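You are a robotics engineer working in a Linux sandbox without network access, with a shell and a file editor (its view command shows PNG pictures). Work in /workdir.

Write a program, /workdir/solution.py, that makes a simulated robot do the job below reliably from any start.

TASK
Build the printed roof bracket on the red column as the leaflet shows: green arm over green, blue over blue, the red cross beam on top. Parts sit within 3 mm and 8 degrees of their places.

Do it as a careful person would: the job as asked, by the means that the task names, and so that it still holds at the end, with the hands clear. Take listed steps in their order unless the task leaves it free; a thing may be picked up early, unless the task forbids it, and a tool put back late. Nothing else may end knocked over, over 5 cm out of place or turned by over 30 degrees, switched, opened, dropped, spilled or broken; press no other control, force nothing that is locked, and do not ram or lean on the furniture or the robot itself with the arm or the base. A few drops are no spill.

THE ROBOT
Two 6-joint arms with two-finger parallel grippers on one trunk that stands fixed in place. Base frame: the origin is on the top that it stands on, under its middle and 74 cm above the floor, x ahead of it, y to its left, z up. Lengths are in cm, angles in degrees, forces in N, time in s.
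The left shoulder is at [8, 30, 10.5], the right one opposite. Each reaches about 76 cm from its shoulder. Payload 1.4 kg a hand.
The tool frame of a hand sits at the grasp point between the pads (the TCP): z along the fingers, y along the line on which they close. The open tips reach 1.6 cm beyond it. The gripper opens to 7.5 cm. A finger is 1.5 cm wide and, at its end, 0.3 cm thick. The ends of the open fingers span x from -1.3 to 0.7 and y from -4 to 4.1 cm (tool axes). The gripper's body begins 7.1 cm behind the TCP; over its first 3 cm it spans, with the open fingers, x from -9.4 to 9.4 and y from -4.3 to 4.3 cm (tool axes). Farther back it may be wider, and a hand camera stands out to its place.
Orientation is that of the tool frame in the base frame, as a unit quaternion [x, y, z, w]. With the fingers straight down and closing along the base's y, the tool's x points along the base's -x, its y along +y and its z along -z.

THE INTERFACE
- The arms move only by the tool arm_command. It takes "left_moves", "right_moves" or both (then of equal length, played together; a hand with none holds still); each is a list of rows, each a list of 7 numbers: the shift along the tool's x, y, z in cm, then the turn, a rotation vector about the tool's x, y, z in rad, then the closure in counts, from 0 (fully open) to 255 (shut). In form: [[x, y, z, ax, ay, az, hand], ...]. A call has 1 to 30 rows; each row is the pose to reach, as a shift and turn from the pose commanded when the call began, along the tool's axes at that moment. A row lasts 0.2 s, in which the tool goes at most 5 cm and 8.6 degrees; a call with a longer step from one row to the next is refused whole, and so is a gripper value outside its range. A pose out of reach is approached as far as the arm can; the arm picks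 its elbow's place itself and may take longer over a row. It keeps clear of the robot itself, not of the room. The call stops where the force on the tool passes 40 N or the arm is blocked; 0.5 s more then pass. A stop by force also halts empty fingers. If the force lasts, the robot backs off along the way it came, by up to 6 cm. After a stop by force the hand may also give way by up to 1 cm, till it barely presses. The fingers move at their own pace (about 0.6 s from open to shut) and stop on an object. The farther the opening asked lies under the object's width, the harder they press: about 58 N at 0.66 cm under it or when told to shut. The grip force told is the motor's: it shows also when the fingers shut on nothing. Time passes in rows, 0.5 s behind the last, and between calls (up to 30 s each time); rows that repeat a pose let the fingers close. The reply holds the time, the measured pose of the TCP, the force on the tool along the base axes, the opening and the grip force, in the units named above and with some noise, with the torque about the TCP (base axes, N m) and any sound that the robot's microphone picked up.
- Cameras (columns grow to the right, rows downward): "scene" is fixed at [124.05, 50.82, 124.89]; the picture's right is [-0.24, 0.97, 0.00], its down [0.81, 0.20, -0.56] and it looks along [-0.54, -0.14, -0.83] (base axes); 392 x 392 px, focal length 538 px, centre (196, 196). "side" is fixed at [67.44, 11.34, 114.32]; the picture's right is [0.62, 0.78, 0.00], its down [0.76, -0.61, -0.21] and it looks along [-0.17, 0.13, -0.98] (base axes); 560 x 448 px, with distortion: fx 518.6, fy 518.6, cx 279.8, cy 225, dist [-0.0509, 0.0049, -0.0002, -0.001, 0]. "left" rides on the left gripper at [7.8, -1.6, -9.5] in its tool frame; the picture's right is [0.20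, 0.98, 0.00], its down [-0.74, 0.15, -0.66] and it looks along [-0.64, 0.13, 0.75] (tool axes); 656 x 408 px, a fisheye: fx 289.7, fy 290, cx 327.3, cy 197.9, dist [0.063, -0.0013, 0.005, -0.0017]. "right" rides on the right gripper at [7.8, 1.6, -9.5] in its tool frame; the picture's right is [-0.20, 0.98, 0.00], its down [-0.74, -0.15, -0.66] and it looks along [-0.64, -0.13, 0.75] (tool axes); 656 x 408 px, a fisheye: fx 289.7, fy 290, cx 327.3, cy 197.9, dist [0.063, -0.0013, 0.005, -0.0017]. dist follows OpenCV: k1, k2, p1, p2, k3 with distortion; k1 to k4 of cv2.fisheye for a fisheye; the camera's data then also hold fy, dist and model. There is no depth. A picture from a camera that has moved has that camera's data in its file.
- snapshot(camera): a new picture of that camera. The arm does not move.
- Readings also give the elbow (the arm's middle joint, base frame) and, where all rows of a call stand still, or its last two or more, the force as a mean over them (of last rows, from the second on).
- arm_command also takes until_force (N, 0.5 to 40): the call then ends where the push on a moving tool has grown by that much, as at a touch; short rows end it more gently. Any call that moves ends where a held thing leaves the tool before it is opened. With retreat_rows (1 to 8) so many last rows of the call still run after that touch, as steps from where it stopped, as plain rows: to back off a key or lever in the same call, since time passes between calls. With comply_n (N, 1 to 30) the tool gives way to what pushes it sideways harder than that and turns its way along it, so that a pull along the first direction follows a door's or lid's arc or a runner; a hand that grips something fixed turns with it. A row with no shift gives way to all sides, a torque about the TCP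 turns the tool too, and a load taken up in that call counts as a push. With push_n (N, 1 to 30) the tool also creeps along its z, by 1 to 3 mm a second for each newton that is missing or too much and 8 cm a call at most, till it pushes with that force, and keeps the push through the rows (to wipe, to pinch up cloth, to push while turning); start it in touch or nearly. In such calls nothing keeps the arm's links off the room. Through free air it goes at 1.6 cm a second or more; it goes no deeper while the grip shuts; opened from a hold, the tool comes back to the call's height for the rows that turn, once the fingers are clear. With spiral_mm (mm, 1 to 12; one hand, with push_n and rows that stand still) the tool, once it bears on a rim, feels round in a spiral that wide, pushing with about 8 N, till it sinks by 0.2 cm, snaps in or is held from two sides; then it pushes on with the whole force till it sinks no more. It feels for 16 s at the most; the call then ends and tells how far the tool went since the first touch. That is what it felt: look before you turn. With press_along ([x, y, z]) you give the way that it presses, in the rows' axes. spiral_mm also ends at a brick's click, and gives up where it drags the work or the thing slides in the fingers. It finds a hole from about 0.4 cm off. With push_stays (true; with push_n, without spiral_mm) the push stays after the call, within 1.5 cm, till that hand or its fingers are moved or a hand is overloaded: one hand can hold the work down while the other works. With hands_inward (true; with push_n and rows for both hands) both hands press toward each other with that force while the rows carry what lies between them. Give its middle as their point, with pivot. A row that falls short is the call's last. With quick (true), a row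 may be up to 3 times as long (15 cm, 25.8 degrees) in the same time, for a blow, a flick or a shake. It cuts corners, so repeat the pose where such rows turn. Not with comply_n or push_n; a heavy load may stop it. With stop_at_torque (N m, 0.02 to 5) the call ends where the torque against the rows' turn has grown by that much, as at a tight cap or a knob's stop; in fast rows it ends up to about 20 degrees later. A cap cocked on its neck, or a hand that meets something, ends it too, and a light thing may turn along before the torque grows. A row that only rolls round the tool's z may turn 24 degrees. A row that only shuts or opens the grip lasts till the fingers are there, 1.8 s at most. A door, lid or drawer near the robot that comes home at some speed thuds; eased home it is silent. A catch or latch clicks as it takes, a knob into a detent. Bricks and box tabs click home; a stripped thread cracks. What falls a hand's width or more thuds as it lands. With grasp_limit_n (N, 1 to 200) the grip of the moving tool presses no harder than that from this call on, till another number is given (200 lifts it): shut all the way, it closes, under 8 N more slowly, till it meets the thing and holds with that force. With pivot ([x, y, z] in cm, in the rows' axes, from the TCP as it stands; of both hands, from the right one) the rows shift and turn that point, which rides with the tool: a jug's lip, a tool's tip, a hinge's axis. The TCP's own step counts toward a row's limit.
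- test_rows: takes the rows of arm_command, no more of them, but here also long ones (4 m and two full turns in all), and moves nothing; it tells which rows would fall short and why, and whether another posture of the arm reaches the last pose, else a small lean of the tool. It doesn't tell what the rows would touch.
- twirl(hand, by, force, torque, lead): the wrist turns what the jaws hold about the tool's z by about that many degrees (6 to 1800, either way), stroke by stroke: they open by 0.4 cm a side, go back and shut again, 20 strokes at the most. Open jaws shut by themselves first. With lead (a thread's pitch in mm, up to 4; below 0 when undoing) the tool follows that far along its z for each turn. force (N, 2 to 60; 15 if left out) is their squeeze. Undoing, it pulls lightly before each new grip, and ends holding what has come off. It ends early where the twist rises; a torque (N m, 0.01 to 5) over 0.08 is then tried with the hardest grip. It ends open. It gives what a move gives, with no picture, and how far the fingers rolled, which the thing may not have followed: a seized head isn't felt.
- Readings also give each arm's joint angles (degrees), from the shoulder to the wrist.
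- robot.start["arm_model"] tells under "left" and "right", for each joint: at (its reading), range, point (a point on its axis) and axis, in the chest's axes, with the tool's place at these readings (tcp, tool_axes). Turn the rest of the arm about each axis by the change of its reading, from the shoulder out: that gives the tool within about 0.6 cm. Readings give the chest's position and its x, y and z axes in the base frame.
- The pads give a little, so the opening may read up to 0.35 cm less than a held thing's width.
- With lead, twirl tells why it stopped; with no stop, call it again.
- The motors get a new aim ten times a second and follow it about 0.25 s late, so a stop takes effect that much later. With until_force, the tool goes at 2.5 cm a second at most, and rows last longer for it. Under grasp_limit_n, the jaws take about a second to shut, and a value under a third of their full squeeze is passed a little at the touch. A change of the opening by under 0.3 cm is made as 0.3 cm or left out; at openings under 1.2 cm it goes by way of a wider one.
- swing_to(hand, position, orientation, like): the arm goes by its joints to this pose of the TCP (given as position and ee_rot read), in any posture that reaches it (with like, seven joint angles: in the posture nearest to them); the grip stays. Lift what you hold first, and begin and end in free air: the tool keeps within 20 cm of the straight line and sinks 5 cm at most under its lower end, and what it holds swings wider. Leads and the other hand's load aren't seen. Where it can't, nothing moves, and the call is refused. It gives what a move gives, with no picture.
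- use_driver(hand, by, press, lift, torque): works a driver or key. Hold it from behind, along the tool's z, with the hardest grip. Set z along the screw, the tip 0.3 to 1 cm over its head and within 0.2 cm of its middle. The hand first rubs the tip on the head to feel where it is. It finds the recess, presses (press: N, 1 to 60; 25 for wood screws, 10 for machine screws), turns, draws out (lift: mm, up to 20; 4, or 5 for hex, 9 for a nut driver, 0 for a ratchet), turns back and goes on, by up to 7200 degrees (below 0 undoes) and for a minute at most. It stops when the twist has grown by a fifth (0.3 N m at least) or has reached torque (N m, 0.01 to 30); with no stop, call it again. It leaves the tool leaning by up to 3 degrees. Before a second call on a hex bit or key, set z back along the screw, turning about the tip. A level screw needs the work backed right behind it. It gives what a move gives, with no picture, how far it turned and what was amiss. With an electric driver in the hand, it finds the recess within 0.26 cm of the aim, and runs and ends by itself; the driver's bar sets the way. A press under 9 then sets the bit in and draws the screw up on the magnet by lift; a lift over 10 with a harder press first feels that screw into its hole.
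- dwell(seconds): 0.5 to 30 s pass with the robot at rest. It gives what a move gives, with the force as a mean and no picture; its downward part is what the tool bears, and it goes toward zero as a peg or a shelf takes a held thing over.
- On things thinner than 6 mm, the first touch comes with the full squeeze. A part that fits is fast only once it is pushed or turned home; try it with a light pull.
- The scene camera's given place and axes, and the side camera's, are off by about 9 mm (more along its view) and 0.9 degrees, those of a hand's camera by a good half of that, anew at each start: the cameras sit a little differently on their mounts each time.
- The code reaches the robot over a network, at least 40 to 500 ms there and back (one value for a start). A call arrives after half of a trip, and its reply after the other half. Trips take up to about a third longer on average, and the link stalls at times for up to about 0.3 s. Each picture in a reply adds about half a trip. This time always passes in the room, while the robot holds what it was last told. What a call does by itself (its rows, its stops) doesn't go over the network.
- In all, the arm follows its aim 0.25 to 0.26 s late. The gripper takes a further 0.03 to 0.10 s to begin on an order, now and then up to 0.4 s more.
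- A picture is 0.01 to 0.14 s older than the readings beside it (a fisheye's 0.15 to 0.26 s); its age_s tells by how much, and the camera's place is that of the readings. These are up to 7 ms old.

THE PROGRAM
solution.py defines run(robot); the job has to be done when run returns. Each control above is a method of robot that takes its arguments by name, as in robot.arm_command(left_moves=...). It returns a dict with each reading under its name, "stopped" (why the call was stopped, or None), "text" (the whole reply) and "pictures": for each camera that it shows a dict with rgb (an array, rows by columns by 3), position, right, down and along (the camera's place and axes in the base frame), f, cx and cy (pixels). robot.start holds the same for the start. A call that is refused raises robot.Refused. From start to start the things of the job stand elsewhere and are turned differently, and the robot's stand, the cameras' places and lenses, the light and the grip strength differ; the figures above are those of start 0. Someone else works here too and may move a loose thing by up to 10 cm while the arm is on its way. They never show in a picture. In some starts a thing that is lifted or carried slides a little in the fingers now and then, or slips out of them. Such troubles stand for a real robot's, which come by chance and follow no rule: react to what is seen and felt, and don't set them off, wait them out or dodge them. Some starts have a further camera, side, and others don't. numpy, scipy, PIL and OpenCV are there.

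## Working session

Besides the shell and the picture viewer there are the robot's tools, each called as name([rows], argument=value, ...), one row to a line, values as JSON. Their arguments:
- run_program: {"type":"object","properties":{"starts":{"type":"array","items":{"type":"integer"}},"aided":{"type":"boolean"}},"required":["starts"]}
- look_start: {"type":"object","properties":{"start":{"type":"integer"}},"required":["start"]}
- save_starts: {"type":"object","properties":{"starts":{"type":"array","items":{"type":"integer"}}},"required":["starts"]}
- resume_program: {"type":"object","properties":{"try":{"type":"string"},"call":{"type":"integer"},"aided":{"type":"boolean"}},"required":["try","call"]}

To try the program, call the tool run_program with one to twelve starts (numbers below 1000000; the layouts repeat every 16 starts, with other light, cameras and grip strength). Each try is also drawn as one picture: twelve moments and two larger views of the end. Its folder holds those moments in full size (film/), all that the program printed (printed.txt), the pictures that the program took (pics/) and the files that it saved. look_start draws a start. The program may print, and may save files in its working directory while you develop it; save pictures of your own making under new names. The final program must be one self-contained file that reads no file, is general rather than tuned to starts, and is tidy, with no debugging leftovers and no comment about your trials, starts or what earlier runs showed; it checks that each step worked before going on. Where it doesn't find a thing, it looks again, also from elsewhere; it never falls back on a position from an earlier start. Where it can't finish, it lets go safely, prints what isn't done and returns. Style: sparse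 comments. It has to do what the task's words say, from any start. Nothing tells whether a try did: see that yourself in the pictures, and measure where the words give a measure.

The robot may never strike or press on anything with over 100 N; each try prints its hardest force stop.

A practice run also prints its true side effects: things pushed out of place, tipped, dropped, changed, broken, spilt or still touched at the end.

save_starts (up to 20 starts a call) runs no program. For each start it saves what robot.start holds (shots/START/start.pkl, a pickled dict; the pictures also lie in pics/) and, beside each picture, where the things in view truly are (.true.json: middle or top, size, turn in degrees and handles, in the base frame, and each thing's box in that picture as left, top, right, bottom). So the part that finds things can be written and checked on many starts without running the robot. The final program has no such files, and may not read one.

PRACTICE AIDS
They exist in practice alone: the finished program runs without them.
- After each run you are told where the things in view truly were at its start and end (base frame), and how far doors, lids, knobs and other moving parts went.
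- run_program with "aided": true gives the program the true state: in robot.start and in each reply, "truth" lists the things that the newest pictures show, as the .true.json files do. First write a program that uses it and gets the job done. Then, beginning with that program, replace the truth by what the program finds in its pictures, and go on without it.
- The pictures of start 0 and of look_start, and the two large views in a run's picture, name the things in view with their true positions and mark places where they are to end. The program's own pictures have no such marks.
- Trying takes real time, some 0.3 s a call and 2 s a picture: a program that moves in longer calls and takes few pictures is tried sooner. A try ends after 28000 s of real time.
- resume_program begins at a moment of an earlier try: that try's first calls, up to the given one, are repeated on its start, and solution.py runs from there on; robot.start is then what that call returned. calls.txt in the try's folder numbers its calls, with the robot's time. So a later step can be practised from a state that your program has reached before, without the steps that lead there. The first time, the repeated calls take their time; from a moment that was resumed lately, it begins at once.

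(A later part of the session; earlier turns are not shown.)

```bash
cd /workdir && cat w/ba.py w/fin.py w/t8.py w/t9.py w/tile.py w/crop.py; python3 -c "
import pickle;d=pickle.load(open('w/ba.pkl','rb'));print(type(d), d[0] if isinstance(d,tuple) else d)"
```

```text
import pickle,sys,time,geo
from edge import *
import scipy.sparse as sp
np.set_printoptions(precision=2,suppress=True,linewidth=170)
MODE=int(sys.argv[1])
data,out=pickle.load(open('cal0.pkl','rb'));S,_=pickle.load(open('s7.pkl','rb'));kx,C0=pickle.load(open('k0.pkl','rb'))
pics=[(p,r) for p,r,c,pv in data]+[(p,r) for e,p,r in S[:20]]
V=[View(p) for p,r in pics];CM=C0@expT(np.r_[kx[6:9],kx[9:]*D])
Tp=[fk('left',joints(r,'left')+kx[:6]*D)@CM for p,r in pics]
O=truth_objs(data[0][1]['truth']);O0=[T for k,T in O]
par=dict(PAR);par.update(col_h=7.2,col_r=2.15,ten_top=8.2,b_b=1.1)
try: par,TC,O=pickle.load(open('ba.pkl','rb'));first=False
except: TC=list(out)+Tp[38:];first=True
names=list(PAR);NS=len(names);NO=len(O);NV=len(V)
tie=[i-1 if k=='column' else i for i,(k,T) in enumerate(O)]
FS=Shape([finger(7.5,1)*[1,1,1],finger(7.5,-1),box(-9.5,0,-7,7,-8,-5)]);bias=0
fm=np.median(np.array([v.img.max(2) for v in V]),0)<100;fm&=np.percentile(np.array([v.img.max(2) for v in V]),85,axis=0)<115
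fm=cv2.dilate(fm.astype(np.uint8),np.ones((3,3)))
for v in V: v.valid[fm>0]=0
for it,reach in enumerate(([14,10,6,4,3] if first else [3])+[2,2,1.5,1.5]):
    SH={k:Shape(pieces(k,par)) for k in KINDS}
    dV={k:np.stack([(np.vstack(pieces(k,{**par,nm:par[nm]+1e-3}))-SH[k].V)/1e-3 for nm in names],-1) for k in KINDS}
    N=NS+1+3*NO+6*NV;Js=[];rs=[];info=[]
    for vi,view in enumerate(V):
        Ti=inv(TC[vi]);ob=[(SH[k],COL.index(KINDS[k]),Ti@T) for k,T in O]
        own,idx,u,n,d,me=outline(view,ob,range(NO))
        pos,ok,con=search(view,u,n,me,reach) if reach>4 else fine(view,u,n,me,reach,MODE)
        own,idx,u,n,d,pos,con=[a[ok] for a in(own,idx,u,n,d,pos,con)]
        P=u*d[:,None];m=(n-u*(pos/view.f)[:,None])*(view.f/d)[:,None]
        J=np.zeros((len(P),N));J[:,NS]=1
        o=NS+1+3*NO+6*vi;J[:,o:o+6]=-skew_rows(P,m)
        for i in set(own):
            k=own==i;sh,_,T=ob[i];ml=m[k]@T[:3,:3];ii=idx[k];dv=dV[O[i][0]]
            J[k,:NS]=np.einsum('ni,nij->nj',ml,dv[sh.a[ii]]*(1-sh.t[ii,None])+dv[sh.b[ii]]*sh.t[ii,None])
            o=NS+1+3*tie[i];J[k,o:o+3]=skew_rows(sh.P[ii],ml)[:,[0,1,5]]
        Js.append(sp.csr_matrix(J));rs.append(bias-pos);info.append(np.c_[np.full(len(P),vi),own,con,d])
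    J=sp.vstack(Js).tocsr();r0=np.concatenate(rs);info=np.vstack(info)
    sg=np.r_[[.02 if nm in('b_w','b_l','b_h','cap_w','cap_h','a_w','a_ls','a_ll','peg_h','x_l','x_h','ten_top') else .2 for nm in names],.5,np.tile([.03,.03,.3*D],NO),np.tile([1,1,1,3*D,3*D,3*D],NV)]
    e=np.r_[[par[n]-PAR[n] for n in names],bias,np.concatenate([logT(inv(a)@T)[[0,1,5]] for a,(k,T) in zip(O0,O)]),np.concatenate([logT(inv(a)@b) for a,b in zip(Tp,TC)])]
    x=np.zeros(N)
    for k in range(6):
        r=r0+J@x;w=1/(1+(r/(.3*reach))**2)/max(1,reach/2)**2
        H=(J.T@J.multiply(w[:,None])).toarray()+np.diag(sg**-2.);x=-np.linalg.solve(H,J.T@(w*r0)+e/sg**2)
    for i,nm in enumerate(names): par[nm]+=x[i]
    bias+=x[NS]
    O=[(k,T@expT(np.r_[x[o:o+2],0,0,0,x[o+2]])) for i,(k,T) in enumerate(O) for o in[NS+1+3*tie[i]]]
    TC=[T@expT(x[NS+1+3*NO+6*i:][:6]) for i,T in enumerate(TC)]
r=r0+J@x;Cv=np.linalg.inv(H);sd=np.sqrt(np.diag(Cv))
print('n',len(r),'mad',np.median(np.abs(r))*1.48,'bias',bias)
print(' '.join(f'{n}={par[n]:.3f}({sd[i]*1000:.0f})' for i,n in enumerate(names)))
print({k:round(1.48*np.median(np.abs(r[np.isin(info[:,1],[i for i in range(NO) if O[i][0]==k])])),2) for k in KINDS})
pickle.dump((par,TC,O),open('ba.pkl','wb'))
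pickle.dump((pics,TC,[Cv[o:o+6,o:o+6] for i in range(NV) for o in[NS+1+3*NO+6*i]]),open('ba_out.pkl','wb'))
import pickle,sys
from edge import *
np.set_printoptions(precision=2,suppress=True,linewidth=170)
Z=[1.6,1.45,0,-2,-4.3]
P0=dict(f0=.25,f1=.35,f2=.5,f3=.7,f4=.9,b0=-.5,b1=-.7,b2=-2.1,b3=-4.2,b4=-8,t0=.2,t1=.3,t2=.6,t3=1.3,t4=2.2,y0=0,y4=0,u2=.5,u3=.9,u4=1.6)
def fing(p,g,side):
    sec=[np.array([[x,side*(g/2+y),z] for x,y in((p[f'f{i}'],yi),(p[f'b{i}'],yi),(p[f'f{i}'],p[f't{i}']),(p[f'b{i}'],p.get(f'u{i}',p[f't{i}'])))]) for i,z in enumerate(Z) for yi in [p['y0']+(p['y4']-p['y0'])*(1.6-z)/5.9]]
    return [np.vstack(sec[i:i+2]) for i in range(len(Z)-1)]
def both(p,g): return fing(p,g,1)+fing(p,g,-1)
def nominal(h):
    s=1 if h=='left' else -1
    R=np.array([[.203*s,.979,0],[-.738,.153*s,-.657],[-.643,.133*s,.754]]).T;U,_,V=np.linalg.svd(R)
    return pose(U@V,[7.8,-1.73*s,-9.5])
def dark(view,u,n,reach):
    s=np.arange(-reach-3,reach+3.01,.5);ar=np.arange(len(u))
    pr=view.at(view.img,project(view.p,u[:,None]+(s/view.f)[:,None]*n[:,None]),cv2.INTER_LINEAR).max(2)
    c=np.arange(6,len(s)-6);sc=np.log(pr[:,c+3]+5)-np.log(pr[:,c-3]+5)-np.maximum(pr[:,c-5]-95,0)/30
    j=(sc*(1-.3*(s[c]/(reach+.5))**2)).argmax(1);ok=sc[ar,j]>.35;pos=s[c[j]];w=np.arange(-2.5,2.51,.5)
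    for it in range(3):
        pr=(view.at(view.img,project(view.p,u[:,None]+((pos[:,None]+w)/view.f)[...,None]*n[:,None]),cv2.INTER_LINEAR)/255)**2.2
        pr=pr.sum(2);a=pr[:,:2].mean(1);b=pr[:,-2:].mean(1);be=(pr-a[:,None])/(b-a+1e-6)[:,None]
        pos=pos+np.clip((.5-be[:,2:-2]).sum(1)*.5,-1,1)
    return pos,ok
if __name__=='__main__':
    data=[];mounts=[]
    for s in range(16):
        d=pickle.load(open(f'../shots/{s}/start.pkl','rb'))
        for h in('left','right'): data.append((View(d['pictures'][h]),len(mounts),d[h+'_finger_gap']));mounts.append(nominal(h))
    S,_=pickle.load(open('s7.pkl','rb'))
    for e,p,r in S:
        if e=='left' and (r['left_finger_gap']<7 or len(data)<36) and not 2.5<r['left_finger_gap']<3.5: data.append((View(p),0,r['left_finger_gap']))
    print([round(d[2],1) for d in data[32:]])
    M0=list(mounts);par=dict(P0);names=list(P0);NS=len(names);N=NS+6*32
    for reach in (25,25,15,8,5,3,2,2,2,2):
        H=np.zeros((N,N));Js=[];rs=[];ims=[];cache={}
        for view,mi,g in data:
            g=round(g,1)
            if g not in cache:
                sh=Shape(both(par,g));cache[g]=sh,np.stack([(np.vstack(both({**par,nm:par[nm]+1e-3},g))-sh.V)/1e-3 for nm in names],-1)
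            sh,dv=cache[g];T=inv(mounts[mi])
            own,idx,u,n,d,me=outline(view,[(sh,7,T)],[0],spacing=2)
            k=sh.P[idx,2]>-4.1;idx,u,n,d=idx[k],u[k],n[k],d[k]
            pos,ok=dark(view,u,n,reach)
            if reach==2: ims.append(draw(view,u,n,pos,ok))
            idx,u,n,d,pos=[a[ok] for a in(idx,u,n,d,pos)]
            m=(n-u*(pos/view.f)[:,None])*(view.f/d)[:,None];J=np.zeros((len(u),N))
            J[:,NS+6*mi:NS+6*mi+6]=-skew_rows(u*d[:,None],m)
            J[:,:NS]=np.einsum('ni,nij->nj',m@T[:3,:3],dv[sh.a[idx]]*(1-sh.t[idx,None])+dv[sh.b[idx]]*sh.t[idx,None])
            Js.append(J);rs.append(-pos)
        J=np.vstack(Js);r0=np.concatenate(rs)
        sg=np.r_[[.03 if n=='y0' else .2 for n in names],np.tile([.3,.3,.5,.4*D,.4*D,.4*D],32)]
        if reach>8: sg[:NS]=.003
        e=np.r_[[par[n]-P0[n] for n in names],np.concatenate([logT(inv(a)@b) for a,b in zip(M0,mounts)])];x=np.zeros(N)
        for k in range(6):
            r=r0+J@x;w=1/(1+(r/(.3*reach))**2)/max(1,reach/2)**2/2
            x=-np.linalg.solve(J.T@(J*w[:,None])+np.diag(sg**-2.),J.T@(w*r0)+e/sg**2)
        for i,nm in enumerate(names): par[nm]+=x[i]
        mounts=[T@expT(x[NS+6*i:][:6]) for i,T in enumerate(mounts)]
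    print(len(r),np.median(np.abs(r))*1.48,{k:round(float(v),2) for k,v in par.items()})
    E=np.array([logT(inv(a)@b) for a,b in zip(M0,mounts)])/np.r_[1,1,1,D,D,D];print(E[0],E[0::2].mean(0),E[1::2].mean(0),E.std(0),np.abs(E).max(0))
    cv2.imwrite('a.png',np.vstack([np.hstack([ims[i][240:760,230:1160] for i in r]) for r in((34,3),(36,len(ims)-1))]))
import pickle
from edge import *
from scipy.optimize import least_squares
np.set_printoptions(precision=2,suppress=True,linewidth=170)
pics,TC,CV=pickle.load(open('ba_out.pkl','rb'));h='left'
A=np.array([logT(inv(meas(r,h))@camT_of(p)) for p,r in pics]);print(A[:38].std(0)*10,A[38:].std(0)*10,A[38:].mean(0))
C0=expT(A[38:].mean(0))
Q=[ik(h,camT_of(p)@inv(C0)) for p,r in pics]
print(np.std([(q-joints(r,h))/D for q,(p,r) in zip(Q[38:],pics[38:])],0))
def grav(q):
    def U(q):
        S,E,F,W,T=chain(h,q);return 9.8e-2*(1.4*(S[2]+E[2])/2+1.0*(E[2]+F[2])/2+.47*F[2]+.4*W[2]+.6*(T[:3,3]+T[:3,:3]@[-4.4,0,-9])[2])
    return np.array([(U(q+1e-4*e)-U(q))/1e-4 for e in np.eye(6)])
G=np.array([grav(q) for q in Q])
sgn=np.sign(np.diff(np.array(Q),axis=0,prepend=[Q[0]]))
floor=np.diag(np.r_[[.03]*3,[.05*D]*3])**2
Wt=[np.linalg.cholesky(np.linalg.inv(c*4+floor)).T for c in CV]
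def fkx(q,g):
    # general geometric errors after each joint
    T=pose(np.eye(3),base(h))@expT(g[0])@pose(Rz(q[0]),[0,0,0])@pose(np.eye(3),[2,0,0])@expT(g[1])@pose(Ry(q[1]),[0,0,0])@pose(np.eye(3),[0,0,L1])@expT(g[2])@pose(Ry(q[2]-np.pi/2),[0,0,0])@pose(np.eye(3),[24.497,0,6.002])@expT(g[3])@pose(Ry(q[3]-np.pi/2),[0,0,0])@pose(np.eye(3),[0,0,-D5])@expT(g[4])@pose(Rx(q[4]),[0,0,0])@expT(g[5])@pose(Rz(q[5]),[0,0,0])
    return T@pose(FLIP,WT)

def model(x,use):
    R=[]
    g=np.zeros((6,6));g[0]=x[30:36]*[1,1,1,D,D,0]
    if 'len' in use: g[2,2]=x[36]*.2;g[3,0]=x[37]*.2;g[4,2]=x[38]*.2;g[1,0]=x[39]*.2;g[1,1]=x[40]*.2
    if 'tw' in use: g[1,3]=x[41]*.3*D;g[2,3]=x[42]*.3*D;g[2,5]=x[43]*.3*D;g[3,3]=x[44]*.3*D;g[3,5]=x[45]*.3*D;g[4,5]=x[46]*.3*D;g[5,4]=x[47]*.3*D
    for i,(q,Tc) in enumerate(zip(Q,TC)):
        dq=x[:6]*D
        if 'grav' in use: dq=dq+x[12:18]*D*G[i]/[1,5,5,1,.5,.2]
        if 'scale' in use: dq=dq+x[18:24]*D*(q-np.mean(Q,0))
        if 'back' in use: dq=dq+x[24:30]*D*sgn[i]
        if 'gsign' in use: dq=dq+x[48:54]*D*np.tanh(G[i]/.1)
        if 'sin' in use: dq=dq+x[66:72]*D*np.sin(2*q)+x[72:78]*D*np.cos(2*q)
        R.append(logT(inv(fkx(q+dq,g)@C0@expT(np.r_[x[6:9],x[9:12]*D]))@Tc))
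    return np.array(R)
for use in ([],['grav'],['len'],['tw'],['scale'],['back'],['gsign'],['sin'],['grav','len'],['grav','back','scale'],['grav','back','len','tw','scale','sin']):
    s=least_squares(lambda x:np.r_[np.concatenate([w@e for w,e in zip(Wt,model(x,use))]),x/np.r_[[3]*6,[.5]*6,[1]*66]],np.zeros(78),max_nfev=4)
    R=model(s.x,use)/np.r_[[1]*3,[D]*3]
    print(use,round(s.cost),1.48*np.median(np.abs(R),0),'off',s.x[:6],'cam',s.x[6:12],'base',s.x[30:35])
    for k,a,b in(('grav',12,18),('scale',18,24),('back',24,30),('len',36,41),('tw',41,48),('gsign',48,54),('sin',66,78)):
        if k in use: print('     ',k,s.x[a:b])
import pickle,sys
from kin import *
np.set_printoptions(precision=2,suppress=True,linewidth=190)
h='left'
def jac(h,q):
    T=fk(h,q);J=np.zeros((6,6))
    for i in range(6):
        T2=fk(h,q+1e-5*np.eye(6)[i]);J[:3,i]=(T2[:3,3]-T[:3,3])/1e-5;J[3:,i]=Rot.from_matrix(T2[:3,:3]@T[:3,:3].T).as_rotvec()/1e-5
    return J
def best(r):
    q=joints(r,h);T=fk(h,q);M=meas(r,h);e=np.r_[M[:3,3]-T[:3,3],Rot.from_matrix(M[:3,:3]@T[:3,:3].T).as_rotvec()]
    W=1/np.r_[[.012]*3,[.0012]*3];A=np.vstack([jac(h,q)*W[:,None],np.eye(6)/(.04*D)])
    return q+np.linalg.lstsq(A,np.r_[e*W,np.zeros(6)],rcond=None)[0]
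if __name__=='__main__':
  for s in (0,1):
    L=pickle.load(open(f'../runs/008_start{s}/log.pkl','rb'))
    q0=ik(h,L[0][2][1]);E=[]
    for k,(t,r,(hh,T)) in enumerate(L):
        qc=ik(h,T);qm=best(r);E.append((qm-qc)/D)
        if s==0 and k<46: print(t[0],(qc-q0)/D,(qm-q0)/D,(qm-qc)/D,np.array(r['left_position'])-T[:3,3])
    E=np.array(E);print(E.min(0),E.max(0))
import sys,cv2,numpy as np
# tile.py out cols scale files...
out,cols,sc=sys.argv[1],int(sys.argv[2]),float(sys.argv[3])
ims=[]
for f in sys.argv[4:]:
    im=cv2.resize(cv2.imread(f),None,fx=sc,fy=sc,interpolation=cv2.INTER_CUBIC if sc>1 else cv2.INTER_AREA)
    cv2.putText(im,f.split('/')[-1][:-4],(4,14),0,.5,(0,255,255),1);ims.append(im)
H=max(i.shape[0] for i in ims);W=max(i.shape[1] for i in ims)
ims=[np.pad(i,((0,H-i.shape[0]),(0,W-i.shape[1]),(0,0))) for i in ims]
while len(ims)%cols: ims.append(np.zeros_like(ims[0]))
cv2.imwrite(out,np.vstack([np.hstack(ims[i:i+cols]) for i in range(0,len(ims),cols)]))
import sys,cv2,numpy as np
# crop.py out cols size  file:cx:cy:half[:r] ...
out,cols,S=sys.argv[1],int(sys.argv[2]),int(sys.argv[3])
ims=[]
for a in sys.argv[4:]:
    p=a.split(':');im=cv2.imread(p[0]);x,y,h=map(int,p[1:4])
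    im=np.pad(im,((200,200),(200,200),(0,0)))[y+200-h:y+200+h,x+200-h:x+200+h]
    im=cv2.resize(im,(S,S),interpolation=cv2.INTER_CUBIC)
    if len(p)>4: im=im[::-1,::-1].copy()
    ims.append(im)
while len(ims)%cols: ims.append(np.zeros_like(ims[0]))
cv2.imwrite(out,np.vstack([np.hstack(ims[i:i+cols]) for i in range(0,len(ims),cols)]))
<class 'tuple'> {'pl_h': np.float64(2.2051712340795446), 'pl_b': np.float64(0.193487385621229), 'col_r': np.float64(2.184433368545933), 'col_h': np.float64(7.184072885487926), 'ten': np.float64(0.8025420016146247), 'ten_top': np.float64(8.251316692392104), 'cap_w': np.float64(2.7963902618484204), 'cap_b': np.float64(2.099063044886689), 'cap_z1': np.float64(1.2351196241037101), 'cap_z2': np.float64(1.803182282933524), 'cap_h': np.float64(2.9987795888724906), 'cap_s': np.float64(0.9366793082255092), 'cap_c': np.float64(0.20071742882491136), 'b_w': np.float64(1.5053395144091386), 'b_l': np.float64(1.5007901746710095), 'b_b': np.float64(1.0310584642587814), 'b_z1': np.float64(0.8337797223077674), 'b_z2': np.float64(1.2214491812224892), 'b_h': np.float64(2.1031576910752943), 'b_s': np.float64(0.9453288891218887), 'b_c': np.float64(0.15745186836846703), 'a_w': np.float64(0.9055353348580931), 'a_h': np.float64(2.4218916876830185), 'a_e': np.float64(1.2848332739828292), 'a_m': np.float64(0.5134672825647161), 'a_mx': np.float64(0.4827648464493477), 'a_cx': np.float64(1.8475114909284334), 'a_ls': np.float64(6.203843449407715), 'a_ll': np.float64(10.196575894858919), 'a_n': np.float64(0.9645205352158543), 'a_nz': np.float64(1.1915376434429459), 'peg': np.float64(0.40235815272273057), 'peg_x': np.float64(1.3957335770634296), 'peg_h': np.float64(3.0977666572750095), 'x_l': np.float64(10.799814943406382), 'x_w': np.float64(0.8680728837324618), 'x_h': np.float64(1.997766708612641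)}
```

```bash
cd /workdir && ls runs start0 start0/pics shots/0 shots/0/pics; cat shots/0/pics/000_scene.true.json | head -60; cat w/ov.txt | head -40
```

```text
runs:
002_start1
003_start0
004_start0
005_start0
006_start0
007_start0
008_start0
008_start1
009_start1

shots/0:
pics
start.pkl

shots/0/pics:
000_left.json
000_left.png
000_left.true.json
000_right.json
000_right.png
000_right.true.json
000_scene.json
000_scene.png
000_scene.true.json
000_side.json
000_side.png
000_side.true.json

start0:
pics

start0/pics:
000_left.json
000_left.png
000_right.json
000_right.png
000_scene.json
000_scene.png
000_side.json
000_side.png
{"time_s": 0.0, "things": [{"name": "column base", "centre": [45.7, 35.3, 4.1], "size": [14.0, 14.0, 8.2], "yaw": 47.0, "tilt": 0, "foot_top_z": [0.0, 8.3], "box": [178, 175, 249, 237]}, {"name": "cap block", "centre": [27.4, -5.2, 1.5], "size": [5.6, 5.6, 3.0], "yaw": -67.0, "tilt": 0, "foot_top_z": [0.0, 3.0], "box": [85, 116, 106, 136]}, {"name": "short green arm", "centre": [42.2, 10.0, 1.6], "size": [12.4, 1.8, 3.1], "yaw": 160.0, "tilt": 0, "foot_top_z": [0.0, 3.1], "box": [112, 158, 144, 193]}, {"name": "short blue arm", "centre": [55.7, 22.5, 1.6], "size": [12.4, 1.8, 3.1], "yaw": 134.0, "tilt": 0, "foot_top_z": [0.0, 3.1], "box": [135, 211, 180, 239]}, {"name": "bearing block", "centre": [22.0, 7.1, 1.1], "size": [3.0, 3.0, 2.1], "yaw": -74.0, "tilt": 0, "foot_top_z": [0.0, 2.1], "box": [135, 116, 145, 127]}, {"name": "bearing block", "centre": [34.0, 7.7, 1.1], "size": [3.0, 3.0, 2.1], "yaw": -26.0, "tilt": 0, "foot_top_z": [0.0, 2.1], "box": [122, 145, 137, 159]}, {"name": "bearing block", "centre": [47.1, 21.4, 1.1], "size": [3.0, 3.0, 2.1], "yaw": -22.0, "tilt": 0, "foot_top_z": [0.0, 2.1], "box": [155, 191, 170, 206]}, {"name":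 "bearing block", "centre": [30.7, 33.3, 1.1], "size": [3.0, 3.0, 2.1], "yaw": -31.0, "tilt": 0, "foot_top_z": [0.0, 2.1], "box": [218, 158, 226, 168]}, {"name": "long green arm", "centre": [19.4, 22.6, 1.6], "size": [20.4, 1.8, 3.1], "yaw": 25.0, "tilt": 0, "foot_top_z": [0.0, 3.1]}, {"name": "long blue arm", "centre": [32.1, 19.0, 1.6], "size": [20.4, 1.8, 3.1], "yaw": 59.0, "tilt": 0, "foot_top_z": [0.0, 3.1], "box": [143, 132, 194, 178]}, {"name": "bearing block", "centre": [57.2, 27.9, 1.1], "size": [3.0, 3.0, 2.1], "yaw": -170.0, "tilt": 0, "foot_top_z": [0.0, 2.1], "box": [169, 228, 182, 241]}, {"name": "bearing block", "centre": [33.8, 44.2, 1.1], "size": [3.0, 3.0, 2.1], "yaw": 157.0, "tilt": 0, "foot_top_z": [0.0, 2.1], "box": [246, 169, 262, 184]}, {"name": "bearing block", "centre": [74.4, 36.8, 1.1], "size": [3.0, 3.0, 2.1], "yaw": 119.0, "tilt": 0, "foot_top_z": [0.0, 2.1], "box": [185, 295, 200, 311]}, {"name": "bearing block", "centre": [71.3, 32.4, 1.1], "size": [3.0, 3.0, 2.1], "yaw": 58.0, "tilt": 0, "foot_top_z": [0.0, 2.1], "box": [169, 278, 187, 296]}, {"name": "cross beam", "centre": [61.1, 51.3, 1.0], "size": [21.6, 21.6, 2.0], "yaw": 85.0, "tilt": 0, "foot_top_z": [0.0, 2.0], "box": [220, 231, 305, 309]}, {"name": "leaflet", "centre": [27.0, 60.3, 13.3], "size": [42.0, 19.3, 26.5], "yaw": 46.0, "tilt": 0, "foot_top_z": [0.0, 26.5], "box": [245, 50, 392, 242]}]}--- 0 ['scene', 'right', 'left', 'side'] [39.8, 29.75, 11.75] [39.47, -29.72, 12.23] [-0.0, -0.0, 10.49]
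    scene [124.05  50.82 124.89] [-0.5406 -0.1355 -0.8303] 538.5 (392, 392, 3) None
    side [ 67.44  11.34 114.32] [-0.1679  0.1342 -0.9766] 518.6 (448, 560, 3) [-0.0509  0.0049 -0.0002 -0.001   0.    ]
   bearing block [22.0, 7.1, 1.1] [3.0, 3.0, 2.1] -74.0 0
   bearing block [30.7, 33.3, 1.1] [3.0, 3.0, 2.1] -31.0 0
   bearing block [33.8, 44.2, 1.1] [3.0, 3.0, 2.1] 157.0 0
   bearing block [34.0, 7.7, 1.1] [3.0, 3.0, 2.1] -26.0 0
   bearing block [47.1, 21.4, 1.1] [3.0, 3.0, 2.1] -22.0 0
   bearing block [57.2, 27.9, 1.1] [3.0, 3.0, 2.1] -170.0 0
   bearing block [71.3, 32.4, 1.1] [3.0, 3.0, 2.1] 58.0 0
   bearing block [74.4, 36.8, 1.1] [3.0, 3.0, 2.1] 119.0 0
   cap block [27.4, -5.2, 1.5] [5.6, 5.6, 3.0] -67.0 0
   column base [45.7, 35.3, 4.1] [14.0, 14.0, 8.2] 47.0 0
   cross beam [61.1, 51.3, 1.0] [21.6, 21.6, 2.0] 85.0 0
   leaflet [27.0, 60.3, 13.3] [42.0, 19.3, 26.5] 46.0 0
   long blue arm [32.1, 19.0, 1.6] [20.4, 1.8, 3.1] 59.0 0
   long green arm [19.4, 22.6, 1.6] [20.4, 1.8, 3.1] 25.0 0
   short blue arm [55.7, 22.5, 1.6] [12.4, 1.8, 3.1] 134.0 0
   short green arm [42.2, 10.0, 1.6] [12.4, 1.8, 3.1] 160.0 0
--- 1 ['scene', 'right', 'left', 'side'] [39.72, 29.71, 11.31] [39.76, -29.67, 11.98] [0.0, 0.0, 10.49]
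    scene [122.34  64.04  68.89] [-0.6825 -0.4051 -0.6084] 368.3 (392, 392, 3) None
    side [ 88.23  16.01 109.83] [-0.3817  0.0536 -0.9227] 494.8 (448, 560, 3) [-0.0509  0.0049 -0.0002 -0.001   0.    ]
   bearing block [31.5, 0.6, 1.1] [3.0, 3.0, 2.1] -105.0 0
   bearing block [37.6, 41.2, 1.1] [3.0, 3.0, 2.1] -94.0 0
   bearing block [50.3, 13.2, 1.1] [3.0, 3.0, 2.1] 141.0 0
   bearing block [50.8, 2.0, 1.1] [3.0, 3.0, 2.1] -176.0 0
   bearing block [57.5, 19.7, 1.1] [3.0, 3.0, 2.1] 138.0 0
   bearing block [58.6, 10.9, 1.1] [3.0, 3.0, 2.1] 137.0 0
   bearing block [63.6, 21.2, 1.1] [3.0, 3.0, 2.1] -38.0 0
   bearing block [75.0, 29.9, 1.1] [3.0, 3.0, 2.1] -57.0 0
   cap block [21.2, -3.0, 1.5] [5.6, 5.6, 3.0] 172.0 0
   column base [44.8, 28.0, 4.1] [14.0, 14.0, 8.2] 48.0 0
   cross beam [61.5, 46.6, 1.0] [21.6, 21.6, 2.0] 95.0 0
   leaflet [27.1, 54.7, 13.3] [42.0, 19.3, 26.5] 41.0 0
   long blue arm [25.9, 27.7, 1.6] [20.4, 1.8, 3.1] 46.0 0
   long green arm [26.9, 14.7, 1.6] [20.4, 1.8, 3.1] -132.0 0
   short blue arm [44.3, 5.4, 1.6] [12.4, 1.8, 3.1] 24.0 0
   short green arm [36.7, 10.6, 1.6] [12.4, 1.8, 3.1] -144.0 0
--- 2 ['scene', 'right', 'left', 'side'] [39.63, 29.69, 11.34] [39.7, -29.68, 12.04] [-0.02, 0.0, 10.5]
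    scene [127.44  32.68 125.64] [-0.539  -0.0324 -0.8417] 486.8 (392, 392, 3) None
```

View /workdir/w/plot0.png

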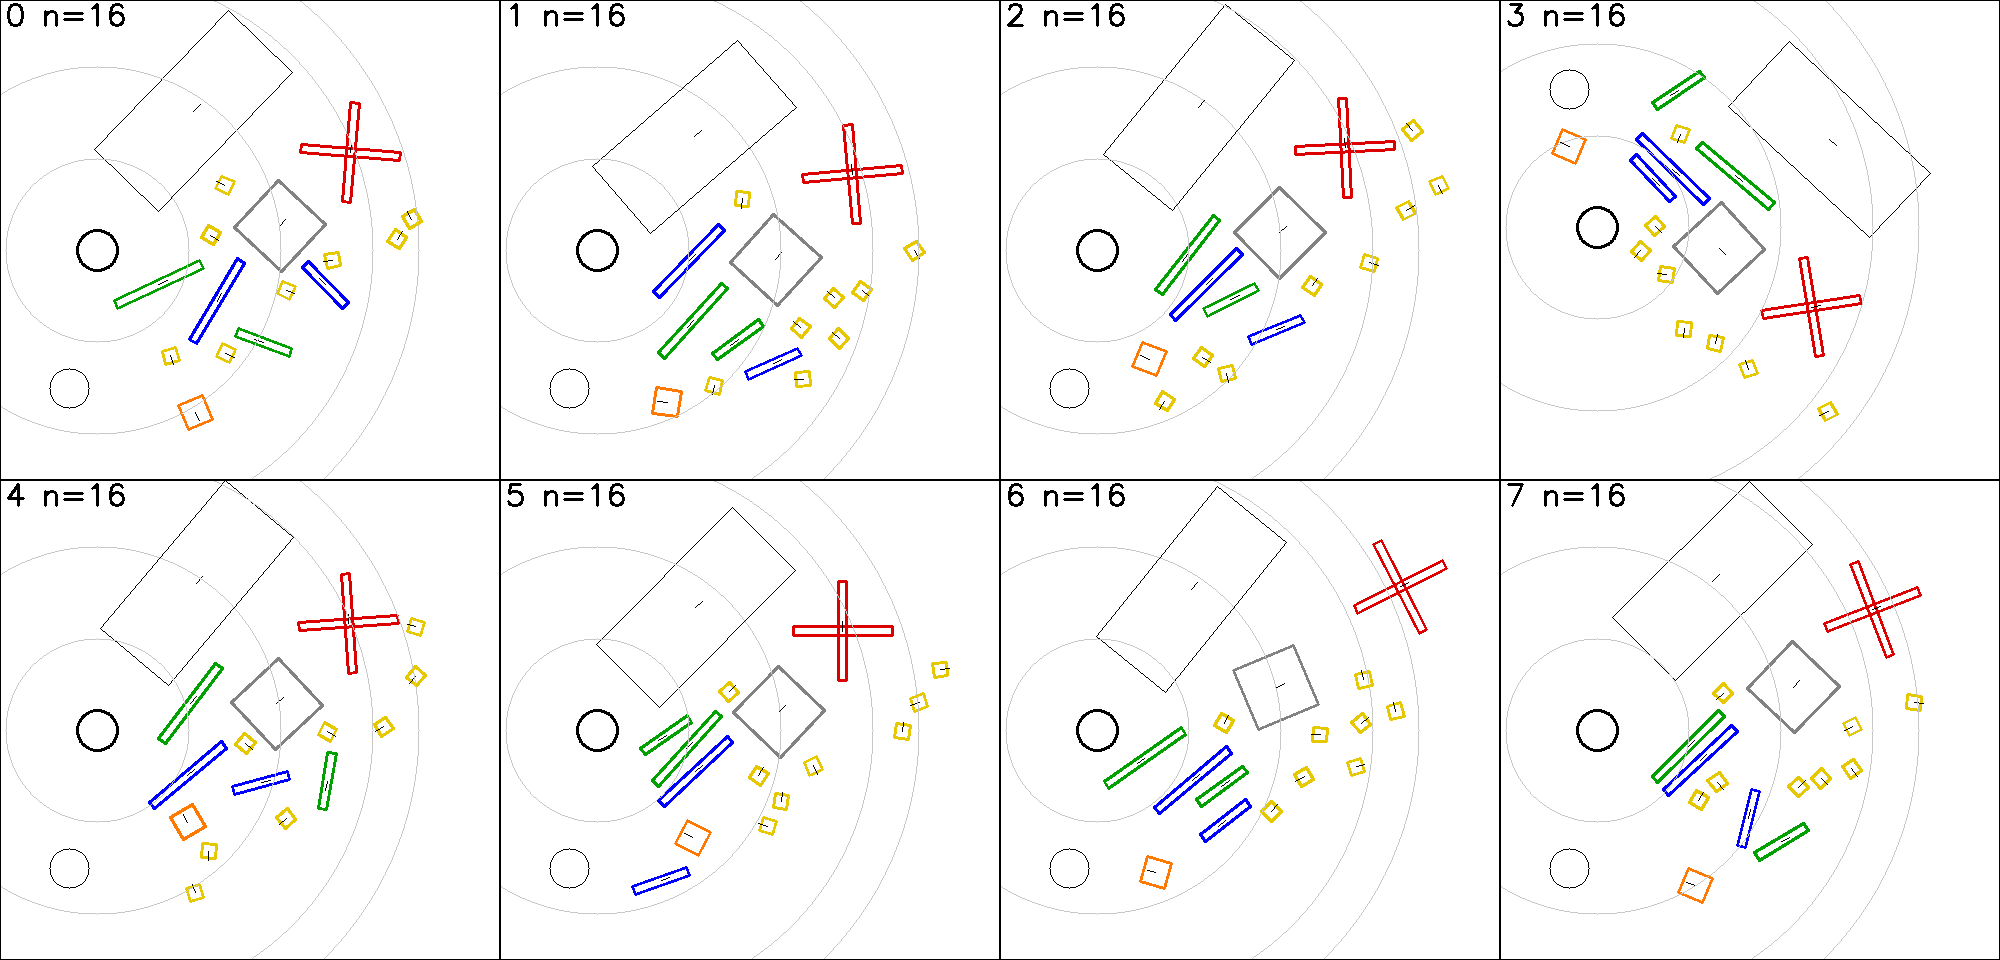

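View /workdir/w/plot1.png

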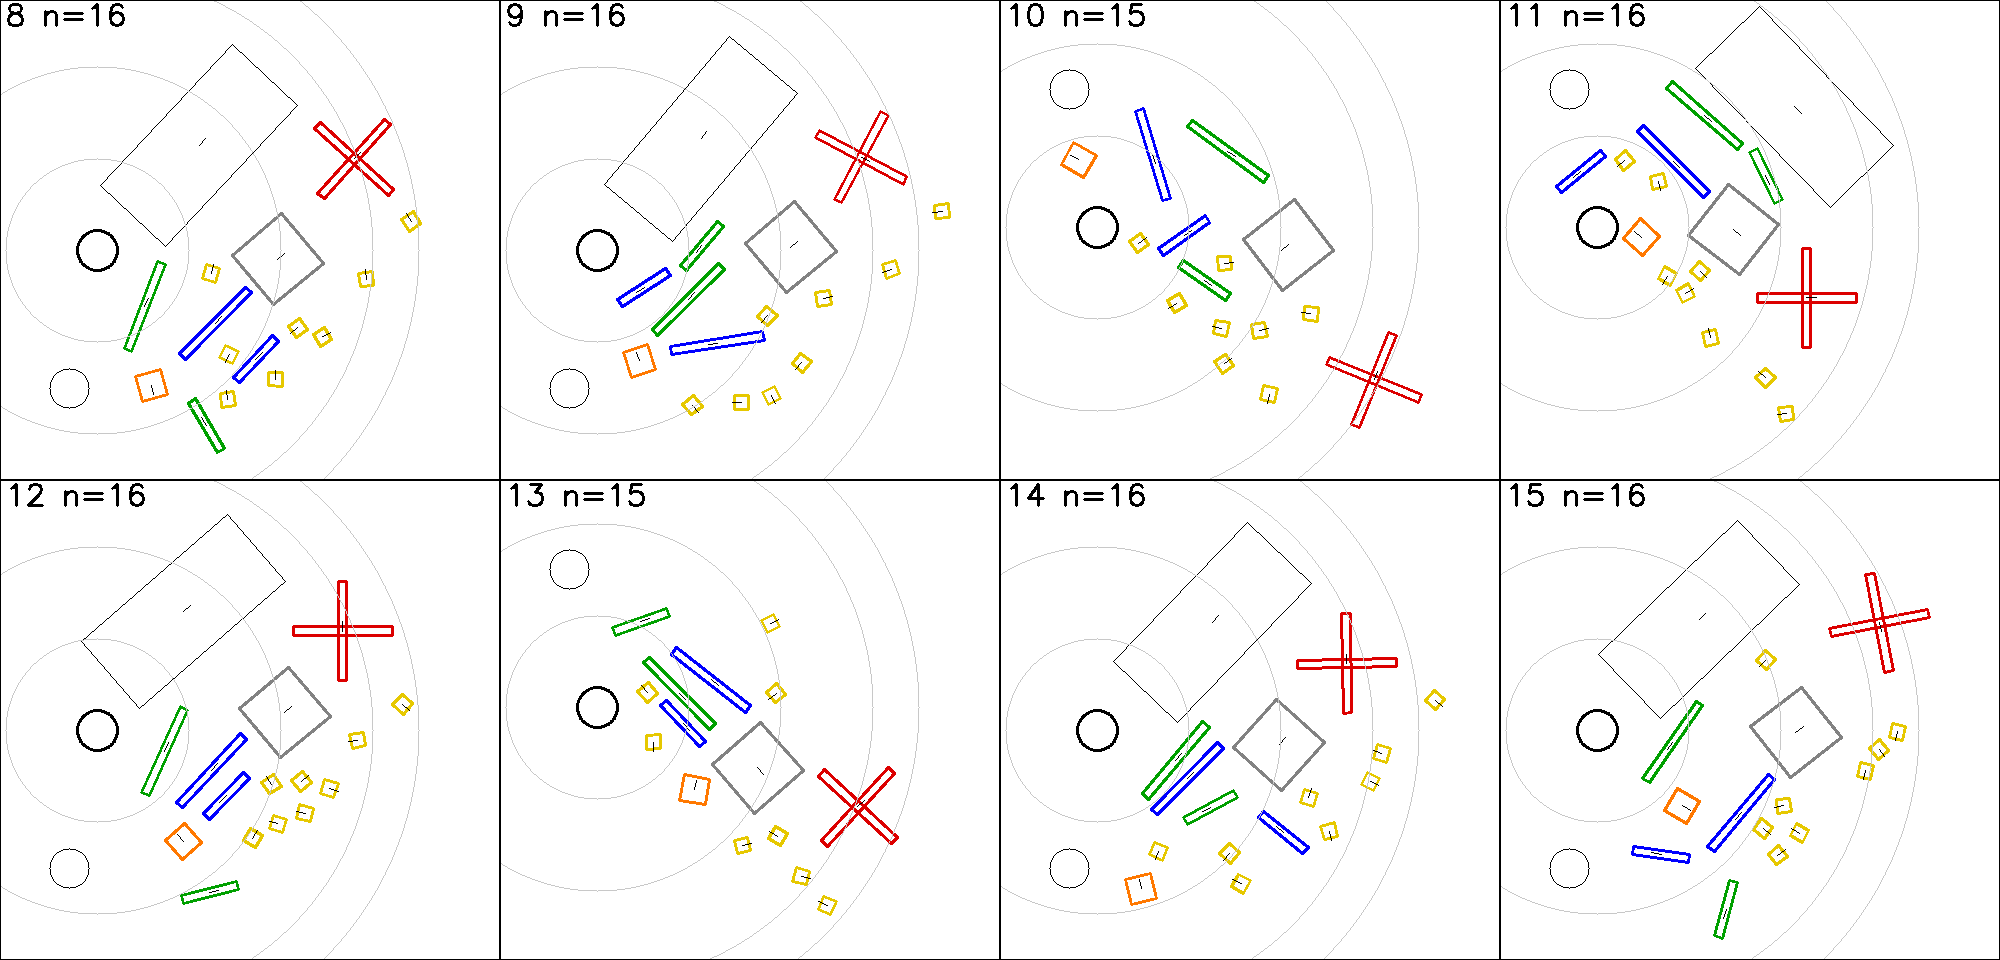

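```bash
cd /workdir && ls runs/007_start0 runs/007_start0/pics | head -80; ls runs/006_start0/pics | wc -l; python3 w/tile.py w/a.png 2 1 runs/006_start0/pics/$(ls runs/006_start0/pics | grep png | sed -n 6p) runs/006_start0/pics/$(ls runs/006_start0/pics | grep png | sed -n 20p) runs/007_start0/pics/$(ls runs/007_start0/pics | grep left.png | sed -n 8p) runs/007_start0/pics/$(ls runs/007_start0/pics | grep left.png | sed -n 24p) shots/10/pics/000_scene.png shots/13/pics/000_scene.png
```

```text
runs/007_start0:
calls.txt
film
film.png
log.pkl
pics
printed.txt
solution.py

runs/007_start0/pics:
000_left.json
000_left.png
000_right.json
000_right.png
000_scene.json
000_scene.png
000_side.json
000_side.png
006_left.json
006_left.png
009_left.json
009_left.png
013_left.json
013_left.png
016_left.json
016_left.png
020_left.json
020_left.png
023_left.json
023_left.png
027_left.json
027_left.png
030_left.json
030_left.png
034_left.json
034_left.png
037_left.json
037_left.png
041_left.json
041_left.png
044_left.json
044_left.png
048_left.json
048_left.png
051_left.json
051_left.png
055_left.json
055_left.png
058_left.json
058_left.png
062_left.json
062_left.png
065_left.json
065_left.png
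069_left.json
069_left.png
072_left.json
072_left.png
081_right.json
081_right.png
084_right.json
084_right.png
088_right.json
088_right.png
091_right.json
091_right.png
095_right.json
095_right.png
098_right.json
098_right.png
102_left.json
102_left.png
104_left.json
104_left.png
106_left.json
106_left.png
109_left.json
109_left.png
111_left.json
111_left.png
84
```

View /workdir/w/a.png

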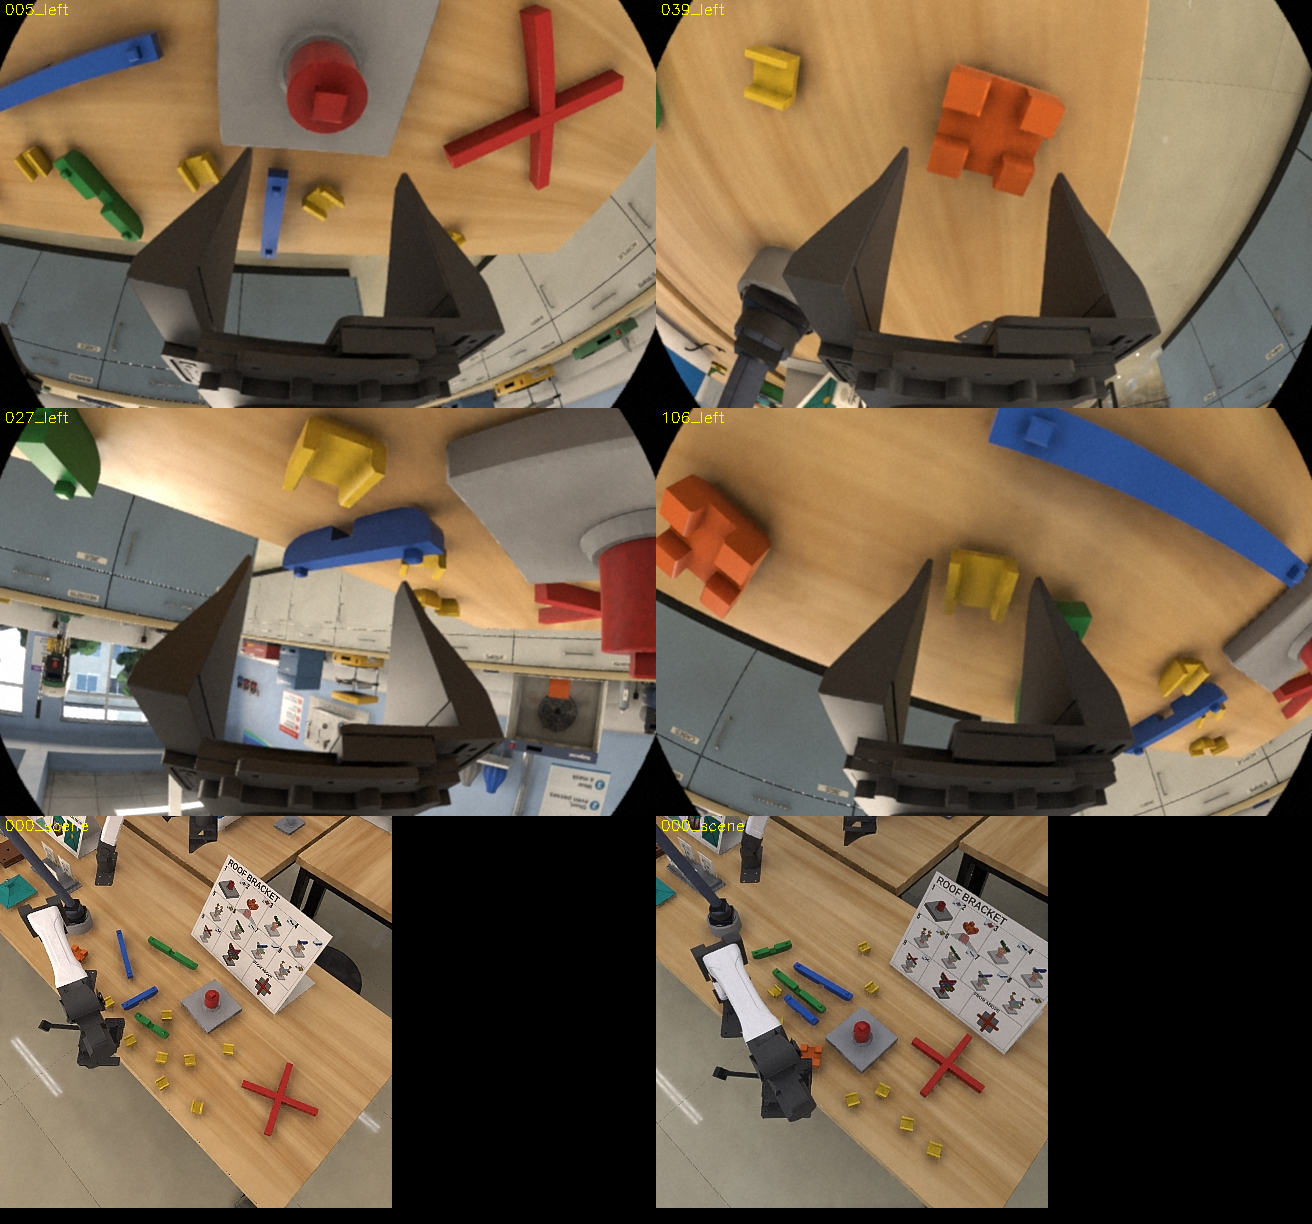

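save_starts(starts=[16,17,18,19,20,21,22,23,24,25,26,27,28,29,30,31,32,33,34,35])

```text
shots/16: start.pkl, pics/000_scene.true.json, pics/000_right.true.json, pics/000_left.true.json, pics/000_side.true.json
shots/17: start.pkl, pics/000_scene.true.json, pics/000_right.true.json, pics/000_left.true.json, pics/000_side.true.json
shots/18: start.pkl, pics/000_scene.true.json, pics/000_right.true.json, pics/000_left.true.json, pics/000_side.true.json
shots/19: start.pkl, pics/000_scene.true.json, pics/000_right.true.json, pics/000_left.true.json, pics/000_side.true.json
shots/20: start.pkl, pics/000_scene.true.json, pics/000_right.true.json, pics/000_left.true.json, pics/000_side.true.json
shots/21: start.pkl, pics/000_scene.true.json, pics/000_right.true.json, pics/000_left.true.json, pics/000_side.true.json
shots/22: start.pkl, pics/000_scene.true.json, pics/000_right.true.json, pics/000_left.true.json, pics/000_side.true.json
shots/23: start.pkl, pics/000_scene.true.json, pics/000_right.true.json, pics/000_left.true.json, pics/000_side.true.json
shots/24: start.pkl, pics/000_scene.true.json, pics/000_right.true.json, pics/000_left.true.json, pics/000_side.true.json
shots/25: start.pkl, pics/000_scene.true.json, pics/000_right.true.json, pics/000_left.true.json, pics/000_side.true.json
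shots/26: start.pkl, pics/000_scene.true.json, pics/000_right.true.json, pics/000_left.true.json, pics/000_side.true.json
shots/27: start.pkl, pics/000_scene.true.json, pics/000_right.true.json, pics/000_left.true.json, pics/000_side.true.json
shots/28: start.pkl, pics/000_scene.true.json, pics/000_right.true.json, pics/000_left.true.json, pics/000_side.true.json
shots/29: start.pkl, pics/000_scene.true.json, pics/000_right.true.json, pics/000_left.true.json, pics/000_side.true.json
shots/30: start.pkl, pics/000_scene.true.json, pics/000_right.true.json, pics/000_left.true.json, pics/000_side.true.json
shots/31: start.pkl, pics/000_scene.true.json, pics/000_right.true.json, pics/000_left.true.json, pics/000_side.true.json
shots/32: start.pkl, pics/000_scene.true.json, pics/000_right.true.json, pics/000_left.true.json, pics/000_side.true.json
shots/33: start.pkl, pics/000_scene.true.json, pics/000_right.true.json, pics/000_left.true.json, pics/000_side.true.json
shots/34: start.pkl, pics/000_scene.true.json, pics/000_right.true.json, pics/000_left.true.json, pics/000_side.true.json
shots/35: start.pkl, pics/000_scene.true.json, pics/000_right.true.json, pics/000_left.true.json, pics/000_side.true.json
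```

```bash
cd /workdir
mkdir -p s
```

```text
(no output)
```

```bash
cd /workdir && F=""; for i in $(seq 0 35); do m=$((i%16)); if [ $m = 3 -o $m = 10 -o $m = 11 -o $m = 13 ]; then F="$F shots/$i/pics/000_right.png"; else F="$F shots/$i/pics/000_left.png"; fi; done; python3 w/tile.py w/a.png 6 .42 $F; python3 - <<'E'
import json
for a in (0,16,32,3,19,35):
    t=json.load(open(f'shots/{a}/pics/000_side.true.json'))['things']
    print(a,[(x['centre'][:2],x['yaw']) for x in t if x['name'] in('column base','cross beam','cap block')])
E
```

```text
0 [([45.7, 35.3], 47.0), ([27.4, -5.2], -67.0), ([61.1, 51.3], 85.0)]
16 [([45.7, 35.3], 47.0), ([27.4, -5.2], -67.0), ([61.1, 51.3], 85.0)]
32 [([45.7, 35.3], 47.0), ([27.4, -5.2], -67.0), ([61.1, 51.3], 85.0)]
3 [([32.6, -34.5], -47.0), ([-0.1, -12.4], 157.0), ([52.6, -47.3], 9.0)]
19 [([32.6, -34.5], -47.0), ([-0.1, -12.4], 157.0), ([52.6, -47.3], 9.0)]
35 [([32.6, -34.5], -47.0), ([-0.1, -12.4], 157.0), ([52.6, -47.3], 9.0)]
```

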